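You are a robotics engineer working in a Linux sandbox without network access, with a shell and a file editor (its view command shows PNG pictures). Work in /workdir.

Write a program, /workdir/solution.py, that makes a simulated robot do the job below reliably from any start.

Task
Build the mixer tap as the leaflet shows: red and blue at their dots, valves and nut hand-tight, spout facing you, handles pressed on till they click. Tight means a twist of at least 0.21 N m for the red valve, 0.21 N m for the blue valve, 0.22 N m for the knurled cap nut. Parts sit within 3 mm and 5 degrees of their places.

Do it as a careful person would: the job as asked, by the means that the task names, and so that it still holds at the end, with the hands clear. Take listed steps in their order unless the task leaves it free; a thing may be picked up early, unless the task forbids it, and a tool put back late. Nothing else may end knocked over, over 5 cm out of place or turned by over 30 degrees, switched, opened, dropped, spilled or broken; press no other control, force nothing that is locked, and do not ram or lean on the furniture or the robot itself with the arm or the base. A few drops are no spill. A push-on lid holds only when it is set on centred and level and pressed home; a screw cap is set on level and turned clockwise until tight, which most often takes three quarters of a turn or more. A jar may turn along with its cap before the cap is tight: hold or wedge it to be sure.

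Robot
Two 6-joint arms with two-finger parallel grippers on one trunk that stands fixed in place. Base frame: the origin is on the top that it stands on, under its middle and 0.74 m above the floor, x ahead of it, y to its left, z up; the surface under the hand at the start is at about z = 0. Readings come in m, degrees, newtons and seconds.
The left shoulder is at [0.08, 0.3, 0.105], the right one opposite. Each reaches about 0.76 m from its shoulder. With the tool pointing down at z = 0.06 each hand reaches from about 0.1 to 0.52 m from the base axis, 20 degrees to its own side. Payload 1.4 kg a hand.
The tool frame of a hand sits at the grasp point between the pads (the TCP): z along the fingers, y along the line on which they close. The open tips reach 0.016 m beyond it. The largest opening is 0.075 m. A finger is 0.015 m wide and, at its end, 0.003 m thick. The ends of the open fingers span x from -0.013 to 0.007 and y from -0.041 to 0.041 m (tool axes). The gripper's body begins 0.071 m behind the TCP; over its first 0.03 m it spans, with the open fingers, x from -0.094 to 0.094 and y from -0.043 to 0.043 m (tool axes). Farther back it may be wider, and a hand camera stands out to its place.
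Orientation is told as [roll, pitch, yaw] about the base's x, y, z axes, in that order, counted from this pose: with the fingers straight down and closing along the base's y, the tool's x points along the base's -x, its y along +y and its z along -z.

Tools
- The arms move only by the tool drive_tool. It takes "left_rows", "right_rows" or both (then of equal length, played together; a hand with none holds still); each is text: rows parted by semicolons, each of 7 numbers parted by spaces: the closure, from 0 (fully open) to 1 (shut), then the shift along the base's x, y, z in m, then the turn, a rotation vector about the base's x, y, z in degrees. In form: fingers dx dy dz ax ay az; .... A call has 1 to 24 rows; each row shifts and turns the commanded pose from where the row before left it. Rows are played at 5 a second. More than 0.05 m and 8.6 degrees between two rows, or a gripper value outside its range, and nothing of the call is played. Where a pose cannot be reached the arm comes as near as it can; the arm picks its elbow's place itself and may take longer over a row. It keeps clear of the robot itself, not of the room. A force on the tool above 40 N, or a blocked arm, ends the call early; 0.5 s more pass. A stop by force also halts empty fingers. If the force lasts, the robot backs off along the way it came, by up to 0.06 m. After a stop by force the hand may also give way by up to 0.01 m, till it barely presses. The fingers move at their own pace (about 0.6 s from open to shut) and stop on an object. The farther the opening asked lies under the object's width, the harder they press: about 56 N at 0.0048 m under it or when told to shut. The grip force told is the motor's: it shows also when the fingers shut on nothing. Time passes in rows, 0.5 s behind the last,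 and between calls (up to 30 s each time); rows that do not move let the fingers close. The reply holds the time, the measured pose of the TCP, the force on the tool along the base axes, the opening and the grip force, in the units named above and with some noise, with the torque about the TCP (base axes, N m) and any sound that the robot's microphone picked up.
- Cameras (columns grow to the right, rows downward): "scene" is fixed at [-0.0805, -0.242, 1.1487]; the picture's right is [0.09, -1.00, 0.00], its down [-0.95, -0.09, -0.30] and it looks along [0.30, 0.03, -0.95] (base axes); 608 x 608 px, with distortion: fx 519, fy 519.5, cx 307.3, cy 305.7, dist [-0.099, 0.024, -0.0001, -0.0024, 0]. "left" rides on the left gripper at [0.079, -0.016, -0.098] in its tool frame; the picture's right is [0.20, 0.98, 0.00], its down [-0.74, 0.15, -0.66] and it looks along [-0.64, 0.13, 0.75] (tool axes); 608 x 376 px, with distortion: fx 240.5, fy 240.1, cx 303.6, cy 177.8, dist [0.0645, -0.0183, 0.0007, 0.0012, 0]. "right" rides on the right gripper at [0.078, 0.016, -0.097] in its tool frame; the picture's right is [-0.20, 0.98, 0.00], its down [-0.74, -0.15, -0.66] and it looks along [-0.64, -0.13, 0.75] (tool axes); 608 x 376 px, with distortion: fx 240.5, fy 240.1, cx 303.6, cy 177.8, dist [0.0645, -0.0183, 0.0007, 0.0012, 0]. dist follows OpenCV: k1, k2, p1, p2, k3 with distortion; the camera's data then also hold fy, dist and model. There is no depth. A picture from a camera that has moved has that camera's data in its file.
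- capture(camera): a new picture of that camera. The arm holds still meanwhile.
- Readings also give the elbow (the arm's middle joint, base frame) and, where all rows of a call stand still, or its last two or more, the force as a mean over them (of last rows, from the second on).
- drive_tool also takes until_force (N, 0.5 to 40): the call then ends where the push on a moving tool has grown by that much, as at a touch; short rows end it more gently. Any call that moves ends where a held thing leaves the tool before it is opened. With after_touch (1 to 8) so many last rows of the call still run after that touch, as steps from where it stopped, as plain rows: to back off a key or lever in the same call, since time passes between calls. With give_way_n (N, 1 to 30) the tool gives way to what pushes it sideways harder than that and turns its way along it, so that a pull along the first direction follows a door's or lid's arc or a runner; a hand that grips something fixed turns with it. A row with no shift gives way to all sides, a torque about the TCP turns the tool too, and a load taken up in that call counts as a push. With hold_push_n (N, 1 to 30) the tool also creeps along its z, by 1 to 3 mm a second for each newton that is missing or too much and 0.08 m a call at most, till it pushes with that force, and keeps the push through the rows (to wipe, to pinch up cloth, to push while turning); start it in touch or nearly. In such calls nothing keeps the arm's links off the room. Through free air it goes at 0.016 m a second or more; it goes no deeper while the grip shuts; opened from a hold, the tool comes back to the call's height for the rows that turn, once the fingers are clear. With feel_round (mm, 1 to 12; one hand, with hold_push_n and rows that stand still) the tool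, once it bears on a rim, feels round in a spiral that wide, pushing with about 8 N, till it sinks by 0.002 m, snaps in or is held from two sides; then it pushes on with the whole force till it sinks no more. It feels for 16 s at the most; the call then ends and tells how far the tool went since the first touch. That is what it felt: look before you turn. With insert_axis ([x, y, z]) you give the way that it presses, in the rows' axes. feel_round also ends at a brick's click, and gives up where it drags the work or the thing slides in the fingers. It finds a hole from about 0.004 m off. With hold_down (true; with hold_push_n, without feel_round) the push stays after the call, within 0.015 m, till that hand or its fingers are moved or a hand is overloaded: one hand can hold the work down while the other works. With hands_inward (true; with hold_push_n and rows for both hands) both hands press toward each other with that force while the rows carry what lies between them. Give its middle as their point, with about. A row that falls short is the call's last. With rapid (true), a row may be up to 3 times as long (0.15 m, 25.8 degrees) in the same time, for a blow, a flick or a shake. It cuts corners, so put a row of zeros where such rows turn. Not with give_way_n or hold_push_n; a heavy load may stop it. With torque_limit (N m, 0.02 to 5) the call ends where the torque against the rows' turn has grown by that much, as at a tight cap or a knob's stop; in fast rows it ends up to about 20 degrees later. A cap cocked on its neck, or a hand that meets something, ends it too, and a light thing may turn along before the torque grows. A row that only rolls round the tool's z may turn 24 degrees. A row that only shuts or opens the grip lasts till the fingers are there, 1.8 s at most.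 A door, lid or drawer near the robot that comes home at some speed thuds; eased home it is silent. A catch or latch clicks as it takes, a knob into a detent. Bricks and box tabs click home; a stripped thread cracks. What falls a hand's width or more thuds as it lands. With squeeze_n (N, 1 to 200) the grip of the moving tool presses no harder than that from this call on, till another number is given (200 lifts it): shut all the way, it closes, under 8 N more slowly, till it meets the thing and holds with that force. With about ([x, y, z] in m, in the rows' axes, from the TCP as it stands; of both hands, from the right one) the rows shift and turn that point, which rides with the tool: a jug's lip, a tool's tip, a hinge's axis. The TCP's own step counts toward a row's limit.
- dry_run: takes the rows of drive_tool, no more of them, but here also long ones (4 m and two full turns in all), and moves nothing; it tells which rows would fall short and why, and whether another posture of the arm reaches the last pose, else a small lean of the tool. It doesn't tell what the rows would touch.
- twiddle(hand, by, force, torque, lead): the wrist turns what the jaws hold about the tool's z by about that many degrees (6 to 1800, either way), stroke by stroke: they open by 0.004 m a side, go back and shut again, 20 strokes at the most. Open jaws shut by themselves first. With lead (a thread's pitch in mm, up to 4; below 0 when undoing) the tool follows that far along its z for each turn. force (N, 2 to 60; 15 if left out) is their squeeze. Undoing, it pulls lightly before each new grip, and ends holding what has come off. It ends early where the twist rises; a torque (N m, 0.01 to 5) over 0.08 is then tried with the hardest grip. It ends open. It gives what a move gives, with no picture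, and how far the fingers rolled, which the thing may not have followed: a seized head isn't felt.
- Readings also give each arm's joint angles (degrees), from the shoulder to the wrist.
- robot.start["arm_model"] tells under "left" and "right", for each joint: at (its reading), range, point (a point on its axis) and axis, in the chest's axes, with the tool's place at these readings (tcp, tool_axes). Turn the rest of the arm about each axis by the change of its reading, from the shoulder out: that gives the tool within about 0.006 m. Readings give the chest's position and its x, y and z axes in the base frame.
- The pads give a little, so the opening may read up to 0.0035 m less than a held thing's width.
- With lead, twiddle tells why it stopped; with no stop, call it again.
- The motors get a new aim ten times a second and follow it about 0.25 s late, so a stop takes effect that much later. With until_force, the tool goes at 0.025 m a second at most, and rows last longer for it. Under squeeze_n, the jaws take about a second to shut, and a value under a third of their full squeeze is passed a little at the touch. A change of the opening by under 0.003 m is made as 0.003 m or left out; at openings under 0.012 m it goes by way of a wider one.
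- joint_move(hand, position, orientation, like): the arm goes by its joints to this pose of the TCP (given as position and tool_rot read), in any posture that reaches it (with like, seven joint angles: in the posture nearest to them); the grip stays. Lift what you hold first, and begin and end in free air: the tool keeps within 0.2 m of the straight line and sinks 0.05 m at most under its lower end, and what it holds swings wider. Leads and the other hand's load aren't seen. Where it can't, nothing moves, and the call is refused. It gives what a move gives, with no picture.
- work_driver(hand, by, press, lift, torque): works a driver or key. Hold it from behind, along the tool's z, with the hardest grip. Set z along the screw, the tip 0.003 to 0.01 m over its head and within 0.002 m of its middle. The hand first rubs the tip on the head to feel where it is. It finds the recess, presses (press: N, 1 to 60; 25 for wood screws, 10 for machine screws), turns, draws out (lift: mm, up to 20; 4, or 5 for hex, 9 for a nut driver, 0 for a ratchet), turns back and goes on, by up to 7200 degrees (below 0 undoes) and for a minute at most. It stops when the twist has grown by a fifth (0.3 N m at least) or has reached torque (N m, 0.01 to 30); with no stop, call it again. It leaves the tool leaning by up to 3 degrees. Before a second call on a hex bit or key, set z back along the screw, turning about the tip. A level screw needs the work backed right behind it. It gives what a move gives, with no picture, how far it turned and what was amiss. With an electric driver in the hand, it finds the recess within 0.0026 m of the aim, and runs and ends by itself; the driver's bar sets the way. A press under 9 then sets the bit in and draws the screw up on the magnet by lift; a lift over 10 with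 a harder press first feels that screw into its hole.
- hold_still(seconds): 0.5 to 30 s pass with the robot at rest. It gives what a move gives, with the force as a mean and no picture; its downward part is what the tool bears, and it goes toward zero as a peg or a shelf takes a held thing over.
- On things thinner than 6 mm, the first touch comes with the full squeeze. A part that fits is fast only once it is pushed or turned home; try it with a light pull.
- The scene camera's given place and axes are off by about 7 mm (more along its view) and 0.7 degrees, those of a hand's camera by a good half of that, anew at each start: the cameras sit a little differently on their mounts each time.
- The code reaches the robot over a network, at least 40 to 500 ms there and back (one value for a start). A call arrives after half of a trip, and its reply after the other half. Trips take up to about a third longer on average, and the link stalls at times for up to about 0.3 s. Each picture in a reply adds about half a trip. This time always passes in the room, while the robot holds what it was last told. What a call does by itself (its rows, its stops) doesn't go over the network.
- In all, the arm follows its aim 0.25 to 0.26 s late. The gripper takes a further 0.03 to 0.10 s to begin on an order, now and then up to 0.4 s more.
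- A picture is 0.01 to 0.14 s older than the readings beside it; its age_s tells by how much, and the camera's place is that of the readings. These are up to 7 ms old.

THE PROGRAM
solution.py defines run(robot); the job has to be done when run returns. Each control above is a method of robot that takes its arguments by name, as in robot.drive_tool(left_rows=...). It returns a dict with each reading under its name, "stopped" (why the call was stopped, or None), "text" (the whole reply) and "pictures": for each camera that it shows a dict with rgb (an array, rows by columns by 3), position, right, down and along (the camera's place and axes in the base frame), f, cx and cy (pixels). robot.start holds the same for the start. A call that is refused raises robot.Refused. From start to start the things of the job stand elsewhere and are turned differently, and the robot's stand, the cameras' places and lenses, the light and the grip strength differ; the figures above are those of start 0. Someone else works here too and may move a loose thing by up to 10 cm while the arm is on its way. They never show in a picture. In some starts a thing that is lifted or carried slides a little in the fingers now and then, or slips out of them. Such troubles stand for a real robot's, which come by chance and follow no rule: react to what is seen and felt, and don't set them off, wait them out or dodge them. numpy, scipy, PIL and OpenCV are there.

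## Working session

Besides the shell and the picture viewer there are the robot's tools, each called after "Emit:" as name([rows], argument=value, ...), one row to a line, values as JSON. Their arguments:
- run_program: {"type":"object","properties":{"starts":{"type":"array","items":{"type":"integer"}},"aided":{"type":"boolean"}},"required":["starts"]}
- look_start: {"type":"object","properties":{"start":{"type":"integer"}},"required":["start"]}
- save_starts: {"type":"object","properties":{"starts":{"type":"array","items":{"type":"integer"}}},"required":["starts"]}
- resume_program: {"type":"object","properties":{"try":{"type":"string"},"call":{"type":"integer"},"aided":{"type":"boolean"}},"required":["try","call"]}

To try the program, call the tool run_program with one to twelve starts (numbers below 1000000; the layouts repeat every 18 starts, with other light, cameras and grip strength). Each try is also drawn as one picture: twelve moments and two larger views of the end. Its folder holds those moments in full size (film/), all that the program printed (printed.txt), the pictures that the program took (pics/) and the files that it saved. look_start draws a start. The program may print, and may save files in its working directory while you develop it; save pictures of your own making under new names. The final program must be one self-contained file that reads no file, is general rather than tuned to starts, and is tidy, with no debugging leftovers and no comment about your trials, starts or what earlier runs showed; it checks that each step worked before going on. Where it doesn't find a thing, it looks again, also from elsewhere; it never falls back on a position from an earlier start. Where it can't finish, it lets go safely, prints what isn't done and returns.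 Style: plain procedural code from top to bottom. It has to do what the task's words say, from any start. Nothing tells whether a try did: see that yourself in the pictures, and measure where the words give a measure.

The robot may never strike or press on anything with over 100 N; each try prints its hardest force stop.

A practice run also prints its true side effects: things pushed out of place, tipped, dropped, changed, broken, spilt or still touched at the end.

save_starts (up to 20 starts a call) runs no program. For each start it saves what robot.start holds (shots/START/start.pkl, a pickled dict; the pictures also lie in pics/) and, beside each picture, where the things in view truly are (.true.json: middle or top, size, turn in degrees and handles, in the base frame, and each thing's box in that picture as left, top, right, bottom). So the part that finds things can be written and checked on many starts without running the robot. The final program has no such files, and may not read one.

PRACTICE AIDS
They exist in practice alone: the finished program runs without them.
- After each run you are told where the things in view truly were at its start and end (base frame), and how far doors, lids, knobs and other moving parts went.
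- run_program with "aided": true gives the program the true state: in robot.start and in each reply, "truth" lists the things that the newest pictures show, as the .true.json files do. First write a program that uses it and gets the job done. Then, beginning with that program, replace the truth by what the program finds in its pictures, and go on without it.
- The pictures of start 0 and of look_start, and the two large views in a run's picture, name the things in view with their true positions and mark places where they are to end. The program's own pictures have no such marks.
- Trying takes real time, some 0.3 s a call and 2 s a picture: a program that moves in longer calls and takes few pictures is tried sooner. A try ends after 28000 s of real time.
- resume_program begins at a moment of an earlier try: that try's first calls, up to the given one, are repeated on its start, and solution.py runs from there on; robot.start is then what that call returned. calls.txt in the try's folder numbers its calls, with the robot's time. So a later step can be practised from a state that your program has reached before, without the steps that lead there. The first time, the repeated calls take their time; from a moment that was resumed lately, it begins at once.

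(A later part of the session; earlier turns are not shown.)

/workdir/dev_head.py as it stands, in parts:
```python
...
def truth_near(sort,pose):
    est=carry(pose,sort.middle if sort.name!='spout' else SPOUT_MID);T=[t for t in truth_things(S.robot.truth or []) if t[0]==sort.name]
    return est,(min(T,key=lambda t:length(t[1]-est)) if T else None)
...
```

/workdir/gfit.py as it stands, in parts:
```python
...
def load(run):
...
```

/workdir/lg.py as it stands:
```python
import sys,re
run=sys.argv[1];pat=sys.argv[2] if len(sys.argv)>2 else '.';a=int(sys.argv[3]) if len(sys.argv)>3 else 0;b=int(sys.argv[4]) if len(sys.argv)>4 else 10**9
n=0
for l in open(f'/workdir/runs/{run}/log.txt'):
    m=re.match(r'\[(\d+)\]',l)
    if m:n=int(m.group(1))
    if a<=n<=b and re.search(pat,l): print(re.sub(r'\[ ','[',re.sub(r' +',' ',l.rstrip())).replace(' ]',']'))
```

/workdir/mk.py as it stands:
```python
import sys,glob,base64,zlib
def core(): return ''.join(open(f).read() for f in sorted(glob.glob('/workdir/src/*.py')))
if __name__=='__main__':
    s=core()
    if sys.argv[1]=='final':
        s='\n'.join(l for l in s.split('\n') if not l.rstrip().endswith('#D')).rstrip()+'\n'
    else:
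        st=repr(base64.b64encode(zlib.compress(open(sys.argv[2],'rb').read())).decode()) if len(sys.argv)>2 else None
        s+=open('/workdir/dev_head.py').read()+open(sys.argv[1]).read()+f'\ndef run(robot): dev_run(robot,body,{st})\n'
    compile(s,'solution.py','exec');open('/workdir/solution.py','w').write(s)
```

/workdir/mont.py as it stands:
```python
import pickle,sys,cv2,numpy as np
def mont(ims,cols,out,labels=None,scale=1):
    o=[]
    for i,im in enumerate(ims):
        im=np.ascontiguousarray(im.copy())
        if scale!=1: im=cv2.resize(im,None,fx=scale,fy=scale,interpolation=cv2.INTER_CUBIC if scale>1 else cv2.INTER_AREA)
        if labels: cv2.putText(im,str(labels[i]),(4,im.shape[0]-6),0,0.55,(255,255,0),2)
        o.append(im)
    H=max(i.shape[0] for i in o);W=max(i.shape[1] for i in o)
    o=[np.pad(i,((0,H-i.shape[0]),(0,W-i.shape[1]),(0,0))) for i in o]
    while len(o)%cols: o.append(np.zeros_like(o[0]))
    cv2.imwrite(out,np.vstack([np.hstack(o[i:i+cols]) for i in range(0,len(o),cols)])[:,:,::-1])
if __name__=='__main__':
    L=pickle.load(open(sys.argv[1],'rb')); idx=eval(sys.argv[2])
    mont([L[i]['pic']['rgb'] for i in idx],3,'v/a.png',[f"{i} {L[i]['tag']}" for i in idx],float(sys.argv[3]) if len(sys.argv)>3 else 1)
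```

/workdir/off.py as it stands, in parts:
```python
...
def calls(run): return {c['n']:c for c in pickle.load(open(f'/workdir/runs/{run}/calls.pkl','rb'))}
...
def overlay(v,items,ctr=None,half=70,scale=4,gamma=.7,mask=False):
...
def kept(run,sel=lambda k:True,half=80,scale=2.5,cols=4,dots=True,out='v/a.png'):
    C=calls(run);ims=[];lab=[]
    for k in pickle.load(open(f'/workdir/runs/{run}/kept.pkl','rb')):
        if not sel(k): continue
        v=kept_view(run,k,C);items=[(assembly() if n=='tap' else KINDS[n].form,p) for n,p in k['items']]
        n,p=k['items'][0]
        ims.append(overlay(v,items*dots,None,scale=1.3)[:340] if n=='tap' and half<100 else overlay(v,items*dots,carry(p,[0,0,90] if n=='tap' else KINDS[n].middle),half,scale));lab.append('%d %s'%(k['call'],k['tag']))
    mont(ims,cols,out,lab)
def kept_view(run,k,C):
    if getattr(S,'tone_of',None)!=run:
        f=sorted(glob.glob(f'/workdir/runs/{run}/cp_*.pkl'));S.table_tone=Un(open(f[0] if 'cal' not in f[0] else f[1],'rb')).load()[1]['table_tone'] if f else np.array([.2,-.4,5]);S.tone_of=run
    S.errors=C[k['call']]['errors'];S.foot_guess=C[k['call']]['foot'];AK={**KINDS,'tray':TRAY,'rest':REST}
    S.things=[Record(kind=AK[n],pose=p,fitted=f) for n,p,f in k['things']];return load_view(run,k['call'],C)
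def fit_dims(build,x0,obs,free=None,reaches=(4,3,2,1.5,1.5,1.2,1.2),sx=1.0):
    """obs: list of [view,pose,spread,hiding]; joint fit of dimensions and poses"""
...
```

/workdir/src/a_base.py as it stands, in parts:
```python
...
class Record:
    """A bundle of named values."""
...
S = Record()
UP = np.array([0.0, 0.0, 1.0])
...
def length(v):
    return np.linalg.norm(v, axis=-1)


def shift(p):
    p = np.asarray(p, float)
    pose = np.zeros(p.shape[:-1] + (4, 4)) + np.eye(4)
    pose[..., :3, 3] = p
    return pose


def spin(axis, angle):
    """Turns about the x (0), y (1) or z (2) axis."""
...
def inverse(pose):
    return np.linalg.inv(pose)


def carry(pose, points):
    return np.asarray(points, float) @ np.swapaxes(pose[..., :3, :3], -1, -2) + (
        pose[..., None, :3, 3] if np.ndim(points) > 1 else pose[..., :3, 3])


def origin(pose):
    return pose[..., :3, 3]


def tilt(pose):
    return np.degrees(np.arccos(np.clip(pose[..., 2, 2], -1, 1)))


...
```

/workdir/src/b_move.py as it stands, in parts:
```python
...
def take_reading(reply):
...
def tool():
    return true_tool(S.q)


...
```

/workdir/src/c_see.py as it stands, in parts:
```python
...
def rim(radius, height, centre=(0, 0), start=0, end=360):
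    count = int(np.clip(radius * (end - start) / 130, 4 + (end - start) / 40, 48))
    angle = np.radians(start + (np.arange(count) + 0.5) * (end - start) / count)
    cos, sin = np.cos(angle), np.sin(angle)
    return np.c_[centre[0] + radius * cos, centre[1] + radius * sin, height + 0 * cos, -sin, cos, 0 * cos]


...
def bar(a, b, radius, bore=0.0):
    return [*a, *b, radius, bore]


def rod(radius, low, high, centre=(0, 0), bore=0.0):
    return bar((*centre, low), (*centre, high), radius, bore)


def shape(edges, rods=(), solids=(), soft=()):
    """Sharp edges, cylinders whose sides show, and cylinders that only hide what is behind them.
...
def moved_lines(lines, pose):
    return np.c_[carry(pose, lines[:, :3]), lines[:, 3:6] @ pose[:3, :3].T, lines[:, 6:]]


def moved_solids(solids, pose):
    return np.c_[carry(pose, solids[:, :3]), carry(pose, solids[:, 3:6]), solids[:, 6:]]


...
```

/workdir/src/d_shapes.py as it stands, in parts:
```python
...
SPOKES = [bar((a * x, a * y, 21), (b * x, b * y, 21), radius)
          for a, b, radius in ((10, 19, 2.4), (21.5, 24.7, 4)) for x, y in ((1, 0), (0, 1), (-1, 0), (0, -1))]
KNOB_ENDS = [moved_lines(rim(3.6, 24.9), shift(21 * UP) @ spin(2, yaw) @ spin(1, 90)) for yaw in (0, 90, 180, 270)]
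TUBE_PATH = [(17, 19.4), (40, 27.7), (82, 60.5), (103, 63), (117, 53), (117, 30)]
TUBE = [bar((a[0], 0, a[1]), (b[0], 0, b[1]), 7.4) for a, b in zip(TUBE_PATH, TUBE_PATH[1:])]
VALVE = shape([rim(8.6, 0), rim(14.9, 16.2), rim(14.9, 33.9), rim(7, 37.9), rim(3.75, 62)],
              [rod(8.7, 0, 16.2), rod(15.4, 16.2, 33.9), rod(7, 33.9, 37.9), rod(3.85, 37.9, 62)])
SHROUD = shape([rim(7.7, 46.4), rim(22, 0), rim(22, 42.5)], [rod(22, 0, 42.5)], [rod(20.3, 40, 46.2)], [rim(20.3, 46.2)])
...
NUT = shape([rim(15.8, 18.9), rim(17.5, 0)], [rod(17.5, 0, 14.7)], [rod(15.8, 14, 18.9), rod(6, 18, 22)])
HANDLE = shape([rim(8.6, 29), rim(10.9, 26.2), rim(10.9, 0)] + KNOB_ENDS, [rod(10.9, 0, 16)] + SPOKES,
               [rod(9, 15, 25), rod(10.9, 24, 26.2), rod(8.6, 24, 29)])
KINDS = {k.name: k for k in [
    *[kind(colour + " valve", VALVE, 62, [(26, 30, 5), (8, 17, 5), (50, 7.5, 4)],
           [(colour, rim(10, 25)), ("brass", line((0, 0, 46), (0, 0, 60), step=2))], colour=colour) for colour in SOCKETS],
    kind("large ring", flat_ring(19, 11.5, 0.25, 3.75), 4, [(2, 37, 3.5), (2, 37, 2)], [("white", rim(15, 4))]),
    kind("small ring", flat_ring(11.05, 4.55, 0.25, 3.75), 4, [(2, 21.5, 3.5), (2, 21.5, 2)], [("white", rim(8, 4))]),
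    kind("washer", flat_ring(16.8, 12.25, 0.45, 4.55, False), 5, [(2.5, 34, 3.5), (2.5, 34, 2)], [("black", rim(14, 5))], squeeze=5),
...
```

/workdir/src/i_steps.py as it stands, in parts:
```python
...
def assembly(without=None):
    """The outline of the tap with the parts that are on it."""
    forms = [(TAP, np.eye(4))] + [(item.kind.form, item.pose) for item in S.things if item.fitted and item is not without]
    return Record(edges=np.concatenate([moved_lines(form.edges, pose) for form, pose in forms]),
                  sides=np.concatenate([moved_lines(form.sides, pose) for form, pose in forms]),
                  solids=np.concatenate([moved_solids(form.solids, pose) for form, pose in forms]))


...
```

```bash
cd /workdir; export OMP_NUM_THREADS=1; python lg.py 025_start31 '.' 118 146 | cut -c1-200 | head -50; cat > x.py <<'E'
import pickle,numpy as np
C={c['n']:c for c in pickle.load(open('runs/025_start31/calls.pkl','rb'))}
for n in range(126,140):
    c=C[n];r=c['reply'];print(n,c['name'],len(c['kw'].get('right_rows','').split(';')),r.get('t'),r.get('right_position'),r.get('right_tool_rot'),r.get('right_opening'),r.get('right_gripper_force'),r.get('stopped'),[(t['name'],t['centre'],t['tilt']) for t in r.get('truth') or [] if 'red valve' in t['name']])
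E
python x.py
```

```text
[118] lower 8.99 7.59 [1.0, 0.5, 4.2]
[118] pecked [-0.03 -0.17 -4.41] inside -2.1
[119] tap 0.84 266 [-0.26 0.52 -0.23 -0.27 -0.28 0.07]
[119] hold washer 0.86 1.0 [-0. -0.69 0. -0.04 0.01 0.62] 33.0
[119] HELD est-true [1.38 -0.48 -1.26] along ray 1.9 tilt 0.9 true 0
[119] inserted [0.42 -0.48 80.24] 0.89
[122] tap 0.88 305 [-0.22 0.17 -0.16 -0.28 0.13 0.45]
[122] fitted washer 0.89 0.97 0.89 [-0.16 -0.39 -0.63] tilt 0.35 yaw -80.22
[122] TRUE [-1. -76. 84.] est-true [0.85 -0.37 -0.73] tilt 0 yaw -170.0
[122] checkpoint s2
[122] === STEP 2 red valve
[122] take red valve lean 15 cost 1.29 (26, 30, 5) 5.5 [50.67 28.81 85.34 50.35 91. 0.39]
[125] inspect red valve 0.71 0.95 0.93 [-0.87 0.11 -0.6] [-0.01 0.13 0.03 0.2 0.61 -0.6]
[126] settle [1.37 -0.31 0.16]
[127] inspect red valve 0.62 0.82 0.9 [-0.65 0.01 0.65] [-0.21 0.04 -0.01 -0.63 0.12 0.65]
[129] settle [-0.57 -0.28 -0.09]
[130] gripped 29.4 51.8 [-0.09 -0.25 10.06]
[131] stopped stopped in row 5 (right hand): the held thing left the tool; the commanded pose is now the measured one []
[132] hold red valve 0.37 0.52 [-0.07 -2.93 0.09 10.34 0.14 0.58] 7.0
[132] TROUBLE the red valve sits badly in the fingers
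[134] hold red valve 0.37 0.47 [-0.13 -3.36 0.15 10.02 0.21 0.93] 7.0
[134] TROUBLE the red valve sits badly in the fingers
[136] hold red valve 0.36 0.46 [0. -3.54 0. 9.92 0.15 0.5] 7.0
[136] TROUBLE the red valve sits badly in the fingers
[138] hold red valve 0.37 0.52 [-0.16 -3.35 0.19 9.99 0.17 0.73] 7.0
[138] TROUBLE the red valve sits badly in the fingers
[140] hold red valve 0.39 0.51 [-0.29 -3.38 0.34 10. 0.18 1.01] 7.0
[140] TROUBLE the red valve sits badly in the fingers
[142] hold red valve 0.37 0.53 [-0.22 -3.35 0.26 10.04 0.18 1.1] 7.0
[142] TROUBLE the red valve sits badly in the fingers
[144] hold red valve 0.4 0.53 [-0.2 -3.57 0.24 10.06 0.19 0.97] 7.0
[144] TROUBLE the red valve sits badly in the fingers
[146] hold red valve 0.38 0.53 [-0.23 -3.5 0.28 10.08 0.19 1.12] 7.0
[146] TROUBLE the red valve sits badly in the fingers
[146] Traceback (most recent call last):
 File "solution.py", line 1896, in dev_run
 try: body(spy)
 ~~~~^^^^^
 File "solution.py", line 1926, in body
 persist(fit_part,job);S.done+=1;checkpoint('s%d'%S.done)
 ~~~~~~~^^^^^^^^^^^^^^
 File "solution.py", line 1837, in persist
 raise Failed("it went wrong too often")
<run_path>.Failed: it went wrong too often
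126 drive_tool 4 217.2 [0.3271, 0.0205, 0.0692] [-0.8, -15.7, 50.3] 0.042 0.1 None [('red valve', [0.325, 0.022, 0.041], 0)]
127 capture 1 None None None None None None [('red valve', [0.325, 0.022, 0.041], 0)]
128 drive_tool 2 218.6 [0.3256, 0.0215, 0.053] [-0.8, -15.3, 50.4] 0.042 0.1 None [('red valve', [0.325, 0.022, 0.041], 0)]
129 drive_tool 1 219.5 [0.3244, 0.021, 0.0476] [-1.1, -15.3, 50.1] 0.042 0.1 None [('red valve', [0.325, 0.022, 0.041], 0)]
130 drive_tool 1 220.6 [0.3244, 0.0209, 0.0472] [-1.3, -15.0, 50.1] 0.0294 51.8 None [('red valve', [0.325, 0.022, 0.041], 0)]
131 drive_tool 5 222.0 [0.3224, 0.0185, 0.0778] [-1.4, -14.2, 50.2] 0.007 51.6 stopped in row 5 (right hand): the held thing left the tool; the commanded pose is now the measured one [('red valve', [0.325, 0.022, 0.05], 1)]
132 capture 1 None None None None None None [('red valve', [0.325, 0.022, 0.05], 1)]
133 drive_tool 8 224.7 [0.1508, 0.0063, 0.0768] [-0.6, -14.4, 78.9] 0.007 52.0 None [('red valve', [0.149, 0.011, 0.048], 1)]
134 capture 1 None None None None None None [('red valve', [0.149, 0.011, 0.048], 1)]
135 drive_tool 2 226.2 [0.1502, 0.0076, 0.0777] [-1.0, -14.8, 79.3] 0.007 52.0 None [('red valve', [0.148, 0.013, 0.049], 1)]
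136 capture 1 None None None None None None [('red valve', [0.148, 0.013, 0.049], 1)]
137 drive_tool 2 227.7 [0.1517, 0.0077, 0.0788] [-1.1, -15.0, 79.5] 0.007 51.6 None [('red valve', [0.149, 0.013, 0.05], 1)]
138 capture 1 None None None None None None [('red valve', [0.149, 0.013, 0.05], 1)]
139 drive_tool 2 229.1 [0.1515, 0.0087, 0.0798] [-0.8, -15.2, 79.4] 0.007 52.1 None [('red valve', [0.148, 0.014, 0.051], 0)]
```

```bash
cd /workdir; export OMP_NUM_THREADS=1; cat > sl.py <<'E'
# slides of the held part by the truth, in the tool's frame
exec(open('off.py').read())
for f in sorted(glob.glob('runs/%s*/kept.pkl'%sys.argv[1])):
    run=f.split('/')[1];C=calls(run);K=pickle.load(open(f,'rb'));last=None;out=[]
    for k in K:
        if k['tag'] not in('hold','inspect'): continue
        c=C[k['call']];S.errors=c['errors'];S.foot_guess=c['foot'];n=k['call']
        while 'right_position' not in C[n]['reply']: n-=1
        take_reading(C[n]['reply']);S.robot=Record(truth=k['truth']);name,P=k['items'][0]
        est,t=truth_near(KINDS[name],P)
        if t is None: continue
        if k['tag']=='inspect': last=('i',t,k['call']);continue
        p=carry(inverse(tool()),t[1])
        if last and last[0]=='i':
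            g=max(n for n,c in C.items() if n<k['call'] and 'squeeze_n' in c['kw']);take_reading(C[g]['reply']);p0=carry(inverse(tool()),last[1][1]);d=(p-p0)*[1,0,1]
            if length(d)>2.5: out.append('%d lift %s %s'%(k['call'],name,d.round(0)))
        elif last:
            d=p-last[1]
            if length(d)>3.5: out.append('%d %s %s tilt %d>%d'%(k['call'],name,d.round(0),last[2],t[3]))
        last=('h',p,t[3])
    print(run,'; '.join(out))
E
python sl.py 025
```

```text
025_start18 
025_start20 508 shroud [ 5. -1.  3.] tilt 2>19; 740 lift small ring [ 0.  0. -8.]; 742 small ring [-3. -5.  1.] tilt 50>47; 802 lift small ring [46.  0. -4.]; 805 small ring [ 1.  1. 12.] tilt 179>170
025_start21 490 lift small ring [-3. -0. -4.]; 551 lift large ring [-2.  0. -2.]; 641 lift large ring [-3. -0. -1.]
025_start22 845 lift red handle [ 1. -0.  2.]
025_start23 65 lift blue valve [-6.  0.  2.]; 385 shroud [-1. -1. -3.] tilt 20>18
025_start24 
025_start26 155 lift red valve [-1.  0. -2.]
025_start27 
025_start28 530 lift small ring [-2.  0. -4.]
025_start29 150 lift blue valve [-8. -0.  1.]
025_start30 
025_start31 132 lift red valve [ 2. -0. 22.]
```

```bash
cd /workdir; export OMP_NUM_THREADS=1; time python hb.py 025 valve,handle,nut,spout,shroud 2.5
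```

```text
valve      look2 n 36 xy med 2.0 p90 3.7 max 5.3 | z -1.3 sd 1.3 | depth 2.4 sd 1.3 | tilt sd 1.3 | failed 0
valve      attap n 61 xy med 1.4 p90 3.3 max 4.4 | z -0.0 sd 1.4 | depth 1.5 sd 1.5 | tilt sd 1.9 | failed 0
shroud     look2 n 15 xy med 1.7 p90 2.9 max 3.7 | z 0.0 sd 0.1 | depth 0.8 sd 1.0 | tilt sd 0.1 | failed 0
shroud     attap n 65 xy med 0.8 p90 1.5 max 3.1 | z 0.0 sd 0.9 | depth -0.5 sd 1.2 | tilt sd 1.6 | failed 0
spout      look2 n 5 xy med 1.7 p90 3.2 max 4.0 | z 0.9 sd 0.1 | depth 0.2 sd 0.6 | tilt sd 0.0 | failed 0
spout      attap n 15 xy med 2.7 p90 4.2 max 6.0 | z -0.4 sd 1.3 | depth 1.8 sd 2.1 | tilt sd 0.7 | failed 0
nut        look2 n 5 xy med 0.9 p90 2.3 max 2.4 | z -0.0 sd 0.0 | depth 0.7 sd 0.5 | tilt sd 0.0 | failed 0
nut        attap n 12 xy med 1.2 p90 1.7 max 2.2 | z 0.6 sd 0.5 | depth 0.6 sd 0.6 | tilt sd 1.4 | failed 0
handle     look2 n 8 xy med 1.5 p90 1.8 max 1.9 | z -0.1 sd 0.1 | depth 0.3 sd 0.9 | tilt sd 0.0 | failed 0
handle     attap n 37 xy med 1.8 p90 2.9 max 3.2 | z -0.6 sd 0.9 | depth 1.9 sd 1.1 | tilt sd 0.8 | failed 0
20 343 3 blue valve [ 3.6 -0.9 -0.6] 1/2  0.64 0.89 [-0.01 -0.01 -0.14 0.06 -0.12 0.32] 29.6 
20 345 4 blue valve [ 3.5 -0.2  1.4] 6/3  0.66 0.82 [ 0. -6.85 -0.78 -1.14 -0.05 0.32] 29.6 
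20 647 6 shroud [-1.4 -0.8 -0.6] 7/1  0.4 0.54 [-0.24 5.17 0.37 0.01 -0.08 0.64] 41.9 
21 588 3 spout [ 0.8  3.4 -0.6] 1/2  0.68 0.82 [ 0.02 0.74 -0.71 0. -0.19 -0.6 ] 35.5 
21 592 4 spout [ 0.7  2.6 -0.1] 1/2  0.65 0.83 [-0.47 -0.29 0.64 0.02 0.25 -0.03] 35.5 
22 588 4 spout [-0.1  3.5  1.3] 1/2  0.7 0.7 [-0.01 0.28 -0.74 -0.04 -0.36 1.13] 35.3 
26 527 3 spout [ 4.1  4.3 -2.7] 1/2  0.56 0.72 [ 0.21 0.14 -0.15 0.06 -0.14 -0.21] 35.3 
26 531 4 spout [ 0.9  2.6 -1.2] 1/1  0.55 0.77 [-0.26 0.21 -0.43 0.57 0.17 -4.32] 35.3 
28 273 5 blue valve [3.1 0.5 1.9] 2/3  0.65 0.88 [ 0.03 1.26 0.07 0.02 -0.09 0.74] 29.7 
28 290 7 blue valve [2.7 1.1 1.8] 1/1  0.74 0.84 [-0.06 -0.6 -0.15 -0.02 0.07 -0.41] 29.7 
28 600 3 spout [ 3.1  3.1 -0.9] 1/2  0.6 0.77 [-0.68 0.26 0.08 0.17 0.11 -1.19] 35.2 
28 604 4 spout [ 2.9  2.7 -1. ] 1/1  0.63 0.77 [-0.06 0.25 -0.45 -0. -0.04 -0.21] 35.2 
28 917 3 blue handle [ 2.5  0.3 -0.6] 1/1  0.49 0.74 [ 1.12 0.13 -0.07 0.04 -0.3 1.08] 48.9 
28 920 4 blue handle [2.6 0.7 0.2] 1/1  0.47 0.72 [ 0.59 0.2 -0.2 0.02 -0.09 0.26] 48.9 
29 592 6 shroud [ 3.   0.7 -2. ] 3/4  0.53 0.79 [-0.09 -0.99 0.13 -0.82 -0.55 3.26] 42.0 
real	0m31.159s
user	0m48.885s
sys	0m0.794s
```

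View /workdir/v/a.png

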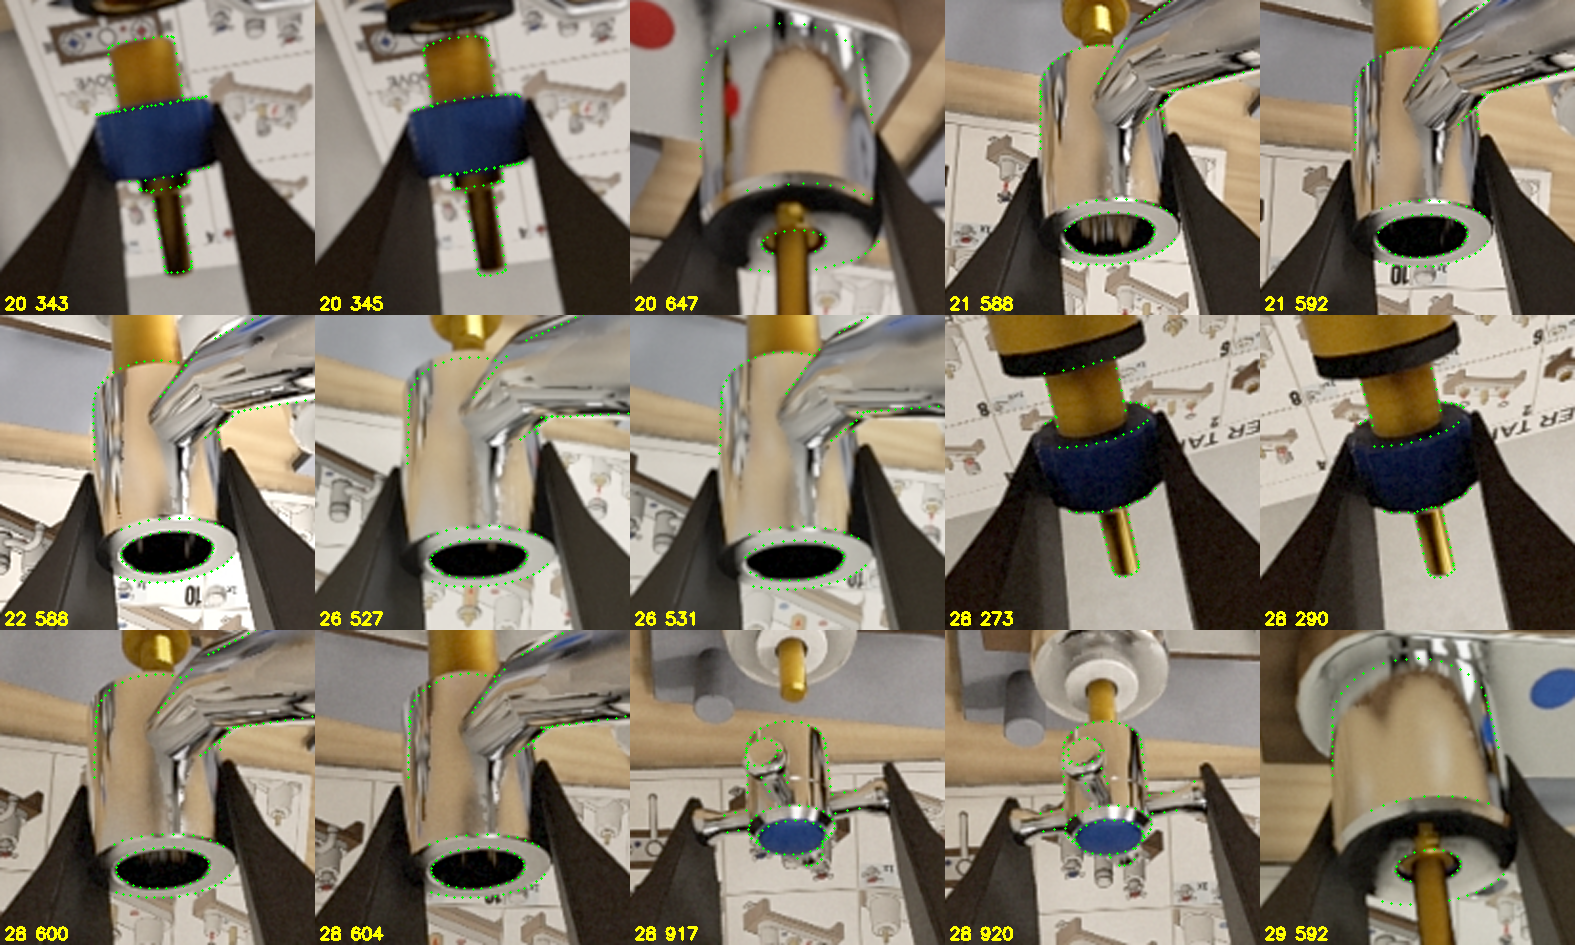

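```bash
cd /workdir; export OMP_NUM_THREADS=1; cat > fd.py <<'E'
exec(open('off.py').read())
def moved(form,P): return Record(edges=moved_lines(form.edges,P),sides=moved_lines(form.sides,P),solids=moved_solids(form.solids,P))
def gather(pat,names,mid,per=3,sel=lambda k:True):
    obs=[]
    for f in sorted(sum([glob.glob('runs/%s*/kept.pkl'%p) for p in pat.split(',')],[])):
        run=f.split('/')[1];C=calls(run);K=pickle.load(open(f,'rb'));taps={k['call']:k['items'][0][1] for k in K if k['tag']=='tap'};cnt={}
        for k in K:
            n,P=k['items'][0]
            if k['tag']!='hold' or k['call'] not in taps or not n.endswith(names) or cnt.get(n,0)>=per or not sel(k): continue
            v=kept_view(run,k,C);S.robot=Record(truth=k['truth']);T=taps[k['call']];est,t=truth_near(KINDS[n],inverse(T)@P)
            if t is None or length(est-t[1])>5 or abs(tilt(inverse(T)@P)-t[3])>4: continue
            me=min((i for i in S.things if i.kind is KINDS[n]),key=lambda i:length(origin(i.pose)-origin(P)));me.fitted=False
            Q=P@shift(mid);Q[:3,3]=carry(T,t[1]);cnt[n]=cnt.get(n,0)+1
            obs.append([v,Q,[2,2,2,.4,.4,.4],moved_solids(assembly(me).solids,T)])
    return obs
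if __name__=='__main__':
    what=sys.argv[1]
    if what=='valve':
        b=lambda x:moved(shape([rim(x[0],x[1]),rim(x[2],x[3]),rim(x[2],x[4]),rim(x[5],x[6]),rim(x[7],x[8])],[rod(x[9],0,16.2),rod(x[10],16.2,33.9),rod(x[5],33.9,37.9),rod(x[11],37.9,62)]),shift([0,0,-31]))
        fit_dims(b,[8.6,0,14.9,16.2,33.9,7,37.9,3.75,62,8.7,15.4,3.85],gather('025','valve',[0,0,31]),reaches=(3,2,1.5,1.5,1.2,1.2))
    if what=='handle':
        def b(x):
            sp=[bar((a*u,a*w,x[5]),(c*u,c*w,x[5]),r) for a,c,r in((10,19,x[6]),(21.5,24.7,x[7])) for u,w in((1,0),(0,1),(-1,0),(0,-1))]
            ke=[moved_lines(rim(x[8],x[9]),shift(x[5]*UP)@spin(2,y)@spin(1,90)) for y in(0,90,180,270)]
            return moved(shape([rim(x[0],x[1]),rim(x[2],x[3]),rim(x[10],x[4])]+ke,[rod(x[11],0,16)]+sp,[rod(9,15,25),rod(x[2],24,x[3]),rod(x[0],24,x[1])]),shift([0,0,-14]))
        fit_dims(b,[8.6,29,10.9,26.2,0,21,2.4,4,3.6,24.9,10.9,10.9],gather('025','handle',[0,0,14],4),reaches=(3,2,1.5,1.5,1.2,1.2))
E
python fd.py valve & python fd.py handle; wait; python - <<'E'
import json,glob
f=sorted(glob.glob('/workdir/shots/0/pics/*scene*true.json'))[0]
for t in json.load(open(f)) if isinstance(json.load(open(f)),list) else json.load(open(f))['things']: print({k:v for k,v in t.items() if k!='box'})
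E
```

```text
dims [ 8.56  0.51 14.89 16.2  33.05  6.95 38.34  3.94 61.17  8.61 15.11  3.89] sd [0.08 0.12 0.03 1.   0.1  0.03 0.09 0.03 0.11 0.04 0.06 0.02] median gap 0.3 2838
dims [ 8.49 29.14 10.32 26.63  0.19 21.08  2.28  4.16  3.64 24.52 10.51 10.58] sd [0.04 0.09 0.04 0.09 0.11 0.09 0.03 0.06 0.04 0.15 0.05 0.03] median gap 0.3 2293
{'name': 'black sealing washer', 'centre': [0.177, -0.08, 0.021], 'size': [0.034, 0.034, 0.005], 'yaw': -90.0, 'tilt': 0, 'foot_top_z': [0.018, 0.023]}
{'name': 'valve shroud', 'centre': [0.466, -0.595, 0.023], 'size': [0.046, 0.046, 0.046], 'yaw': -164.0, 'tilt': 0, 'foot_top_z': [0.0, 0.047]}
{'name': 'small white ring', 'centre': [0.312, -0.079, 0.02], 'size': [0.022, 0.022, 0.004], 'yaw': -90.0, 'tilt': 0, 'foot_top_z': [0.018, 0.022]}
{'name': 'large white ring', 'centre': [0.377, -0.079, 0.02], 'size': [0.038, 0.036, 0.004], 'yaw': -90.0, 'tilt': 0, 'foot_top_z': [0.018, 0.022]}
{'name': 'black sealing washer', 'centre': [0.177, -0.144, 0.021], 'size': [0.034, 0.034, 0.005], 'yaw': -90.0, 'tilt': 0, 'foot_top_z': [0.018, 0.023]}
{'name': 'valve shroud', 'centre': [0.074, -0.463, 0.023], 'size': [0.046, 0.046, 0.046], 'yaw': -50.0, 'tilt': 0, 'foot_top_z': [0.0, 0.047]}
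{'name': 'small white ring', 'centre': [0.312, -0.143, 0.02], 'size': [0.022, 0.022, 0.004], 'yaw': -90.0, 'tilt': 0, 'foot_top_z': [0.018, 0.022]}
{'name': 'large white ring', 'centre': [0.377, -0.143, 0.02], 'size': [0.038, 0.036, 0.004], 'yaw': -90.0, 'tilt': 0, 'foot_top_z': [0.018, 0.022]}
{'name': 'swivel spout', 'centre': [0.473, -0.322, 0.045], 'size': [0.036, 0.145, 0.073], 'yaw': -170.0, 'tilt': 2, 'foot_top_z': [0.007, 0.083]}
{'name': 'red valve', 'centre': [0.323, -0.198, 0.016], 'size': [0.031, 0.031, 0.062], 'yaw': 157.0, 'tilt': 90, 'foot_top_z': [0.0, 0.031]}
{'name': 'red-capped handle', 'centre': [0.351, -0.595, 0.014], 'size': [0.05, 0.05, 0.028], 'yaw': -111.0, 'tilt': 0, 'foot_top_z': [0.0, 0.028]}
{'name': 'blue valve', 'centre': [0.256, -0.206, 0.016], 'size': [0.031, 0.031, 0.062], 'yaw': -8.0, 'tilt': 90, 'foot_top_z': [0.0, 0.031]}
{'name': 'blue-capped handle', 'centre': [0.215, -0.669, 0.014], 'size': [0.05, 0.05, 0.028], 'yaw': 140.0, 'tilt': 0, 'foot_top_z': [0.0, 0.028]}
{'name': 'knurled cap nut', 'centre': [0.258, -0.518, 0.011], 'size': [0.036, 0.036, 0.022], 'yaw': 77.0, 'tilt': 0, 'foot_top_z': [0.0, 0.022]}
{'name': 'juicer stand', 'centre': [0.348, 0.275, 0.058], 'size': [0.25, 0.104, 0.116], 'yaw': -90.0, 'tilt': 0, 'foot_top_z': [0.0, 0.116]}
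{'name': 'orange sealing ring', 'centre': [0.478, 0.315, 0.02], 'size': [0.048, 0.046, 0.004], 'yaw': -90.0, 'tilt': 0, 'foot_top_z': [0.018, 0.022]}
```

```bash
cd /workdir; export OMP_NUM_THREADS=1; python - <<'E'
import re
p='src/d_shapes.py';s=open(p).read()
s=s.replace("for a, b, radius in ((10, 19, 2.4), (21.5, 24.7, 4))","for a, b, radius in ((10, 19, 2.3), (21.5, 24.5, 4.1))")
s=s.replace("rim(3.6, 24.9)","rim(3.6, 24.5)")
s=s.replace("""VALVE = shape([rim(8.6, 0), rim(14.9, 16.2), rim(14.9, 33.9), rim(7, 37.9), rim(3.75, 62)],
              [rod(8.7, 0, 16.2), rod(15.4, 16.2, 33.9), rod(7, 33.9, 37.9), rod(3.85, 37.9, 62)])""",
"""VALVE = shape([rim(8.55, 0.4), rim(14.9, 16.2), rim(14.9, 33.1), rim(6.95, 38.3), rim(3.9, 61.2)],
              [rod(8.6, 0.4, 16.2), rod(15.1, 16.2, 33.1), rod(6.95, 33.1, 38.3), rod(3.9, 38.3, 61.2)])""")
s=s.replace("""HANDLE = shape([rim(8.6, 29), rim(10.9, 26.2), rim(10.9, 0)] + KNOB_ENDS, [rod(10.9, 0, 16)] + SPOKES,
               [rod(9, 15, 25), rod(10.9, 24, 26.2), rod(8.6, 24, 29)])""",
"""HANDLE = shape([rim(8.5, 29.1), rim(10.3, 26.6), rim(10.5, 0.2)] + KNOB_ENDS, [rod(10.55, 0.2, 16)] + SPOKES,
               [rod(9, 15, 25), rod(10.3, 24, 26.6), rod(8.5, 24, 29.1)])""")
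open(p,'w').write(s)
E
python hb.py 025 valve,handle 3 | head -12; grep -h -A1 "fitted washer" runs/025_*/log.txt | grep -v '^--' | paste - - | sed 's/  */ /g;s/yaw [-0-9.]*//g' | cut -c1-170
```

```text
valve      look2 n 36 xy med 1.5 p90 2.4 max 3.8 | z -0.0 sd 1.1 | depth -0.1 sd 1.3 | tilt sd 1.6 | failed 0
valve      attap n 61 xy med 0.8 p90 2.1 max 3.2 | z 0.1 sd 1.2 | depth 0.1 sd 1.5 | tilt sd 2.0 | failed 0
handle     look2 n 8 xy med 1.1 p90 2.1 max 3.2 | z 0.0 sd 0.0 | depth -0.6 sd 1.1 | tilt sd 0.0 | failed 0
handle     attap n 37 xy med 1.2 p90 2.2 max 2.7 | z -0.5 sd 0.9 | depth 0.8 sd 1.3 | tilt sd 1.1 | failed 0
20 410 12 blue valve [-0.8  0.3 -0. ] 7/0  0.68 0.93 [-0.02 -0.72 -0.27 0.2 0.27 -1.51] 29.6 
28 266 4 blue valve [-2.9 -1.3 -1. ] 1/1  0.6 0.82 [-0.01 -0.02 -0.02 -0.05 -0.05 0.41] 29.7 
28 306 9 blue valve [-2.9 -1.  -0.2] 0/2  0.73 0.85 [-0.04 -0.66 -0.11 -0.1 0.05 -0.07] 29.7 
31 132 2 red valve [-3.9 -2.2 21.1] 1/1  0.36 0.57 [-0.43 -2.42 0.51 10.65 0.39 1.03] 7.0 FAILED
[103] fitted washer 0.84 0.92 0.95 [-0.06 0.05 0.22] tilt 0.47 	[103] TRUE [ 0. 76. 84.] est-true [-0.08 0.05 0.12] tilt 0 
[128] fitted washer 0.87 0.93 1.0 [ 0.52 -0.71 -0.3 ] tilt 1.29 	[128] TRUE [ 0. -76. 84.] est-true [ 0.47 -0.68 -0.4 ] tilt 0 
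[125] fitted washer 0.86 1.0 0.8 [ 1.21 0.23 -1.86] tilt 0.47 	[125] TRUE [ 0. 76. 84.] est-true [ 1.21 0.25 -1.96] tilt 0 
[227] fitted washer 0.78 0.95 0.81 [ 0.91 -0.94 -2.15] tilt 1.98 	[227] TRUE [ -1. -76. 84.] est-true [ 1.91 -0.86 -2.25] tilt 0 
[105] fitted washer 0.92 0.94 0.89 [-0.27 -0.34 -0.39] tilt 0.27 	[105] TRUE [-1. 76. 84.] est-true [ 0.72 -0.34 -0.49] tilt 0 
[137] fitted washer 0.9 0.94 0.92 [ 0.48 -0.02 -0.22] tilt 0.75 	[137] TRUE [ 0. -76. 84.] est-true [ 0.45 -0.03 -0.32] tilt 0 
[126] fitted washer 0.8 0.88 1.0 [0.04 0.25 1.91] tilt 2.79 	[126] TRUE [ 2. 77. 86.] est-true [-2.07 -0.8 -0.19] tilt 9 
[152] fitted washer 0.93 0.97 0.87 [-0.2 -0.16 -0.45] tilt 0.32 	[152] TRUE [ -1. -76. 84.] est-true [ 0.79 -0.16 -0.55] tilt 0 
[100] fitted washer 0.83 0.85 1.0 [0.75 0.13 0.7 ] tilt 0.71 	[100] TRUE [ 1. 76. 85.] est-true [-0.24 0.11 -0.4 ] tilt 6 
[128] fitted washer 0.7 0.73 1.0 [-0.67 -0.71 1.43] tilt 1.75 	[128] TRUE [ -3. -76. 86.] est-true [ 2.25 -0.71 -0.67] tilt 10 
[139] fitted washer 0.81 0.89 1.0 [ 0.15 -0. 1.63] tilt 1.87 	[139] TRUE [ 2. 76. 86.] est-true [-1.93 -0.01 -0.47] tilt 9 
[164] fitted washer 0.79 0.96 0.92 [-0.16 -0.11 -0.53] tilt 0.84 	[164] TRUE [ -1. -76. 84.] est-true [ 0.87 -0.08 -0.63] tilt 0 
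[107] fitted washer 0.92 1.0 0.89 [ 0.58 0.18 -0.7 ] tilt 0.1 	[107] TRUE [ 0. 76. 84.] est-true [ 0.58 0.18 -0.8 ] tilt 0 
[142] fitted washer 0.87 0.97 0.88 [ 0.95 -0.66 -0.63] tilt 1.17 	[142] TRUE [ 1. -76. 84.] est-true [-0.06 -0.61 -0.73] tilt 0 
[129] fitted washer 0.72 0.81 1.0 [-0.05 0.21 1.81] tilt 1.56 	[129] TRUE [ 2. 77. 86.] est-true [-2.12 -0.8 -0.29] tilt 8 
[157] fitted washer 0.87 0.97 0.87 [ 0.75 0.45 -0.68] tilt 0.72 	[157] TRUE [ 0. -75. 84.] est-true [ 0.73 -0.57 -0.78] tilt 0 
[193] fitted washer 0.88 0.95 0.83 [ 0.66 1.03 -0.92] tilt 1.25 	[193] TRUE [ 0. 77. 84.] est-true [ 0.68 -0.03 -1.02] tilt 0 
[218] fitted washer 0.89 0.99 0.86 [ 0.36 -0.3 -0.77] tilt 0.64 	[218] TRUE [ 0. -76. 84.] est-true [ 0.34 -0.28 -0.87] tilt 0 
[99] fitted washer 0.89 0.98 0.88 [ 0.13 -0.34 -0.78] tilt 0.8 	[99] TRUE [ 0. 76. 84.] est-true [ 0.13 -0.31 -0.88] tilt 0 
[122] fitted washer 0.89 0.97 0.89 [-0.16 -0.39 -0.63] tilt 0.35 	[122] TRUE [ -1. -76. 84.] est-true [ 0.85 -0.37 -0.73] tilt 0 
```

```bash
cd /workdir; export OMP_NUM_THREADS=1; python lg.py 025_start20 '.' 730 745 | cut -c1-170; python lg.py 025_start21 '.' 480 491 | cut -c1-170; cat > x.py <<'E'
exec(open('off.py').read())
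ims=[];lab=[]
for run,a,b in (('025_start20',730,742),('025_start21',480,492),('025_start28',520,532)):
    C=calls(run)
    for k in pickle.load(open(f'runs/{run}/kept.pkl','rb')):
        if a<=k['call']<=b and k['tag'] in('inspect','hold'):
            v=kept_view(run,k,C);n,p=k['items'][0];ims.append(overlay(v,[(KINDS[n].form,p)],carry(p,[0,0,2]),55,3));lab.append('%s %d %s'%(run[-2:],k['call'],k['tag']))
mont(ims,4,'v/a.png',lab)
E
python x.py
```

```text
[730] inspect small ring 0.93 1.0 0.94 [-2.34 0.41 0.45] [0.48 -0.13 0.06 0.15 -0.11 0.45]
[731] settle [2.14 1.23 -0.59]
[732] settle [-0.4 -0.68 -3.84]
[733] inspect small ring 0.56 0.83 0.92 [0.71 0.6 -0.12] [0.01 0.09 -0.03 0.71 0.6 -0.12]
[735] settle [-0.27 0.75 2.34]
[736] settle [-0.25 1.58 1.13]
[737] settle [0.44 0.17 0.06]
[738] gripped 15.3 53.0 [2.2 0.15 11.44]
[740] hold small ring 0.3 0.64 [0.03 -8.13 -0.03 2.83 -0.22 -0.87] 15.4
[740] TROUBLE the small ring sits badly in the fingers
[742] hold small ring 0.25 0.52 [-0.06 -6.9 0.06 3.01 -0.32 -0.88] 15.5
[743] settle [-18.87 -3.66 9.01]
[744] settle [-15.3 -2.26 8.3]
[745] lower 3.0 0.09 [0.8, -0.9, 20.8]
[480] inspect small ring 0.92 1.0 0.56 [1.74 -1.13 0.22] [0.86 -0.97 -0.51 -0.79 -0.66 0.22]
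[481] settle [-0.13 0.29 -5.86]
[482] settle [0.78 0.42 1.01]
[483] inspect small ring 0.81 1.0 0.56 [-0.28 -0.1 0.37] [0.57 -1.26 -0.01 -0.32 -0.12 0.37]
[485] settle [0.89 0.51 3.71]
[486] settle [0.31 -0.62 -1.37]
[487] settle [-0.34 -0.45 1.3]
[488] gripped 19.9 53.7 [3.14 0.12 12.91]
[490] hold small ring 0.27 0.53 [-0.05 1.57 0.11 -0.16 -0.19 -0.42] 19.9
```

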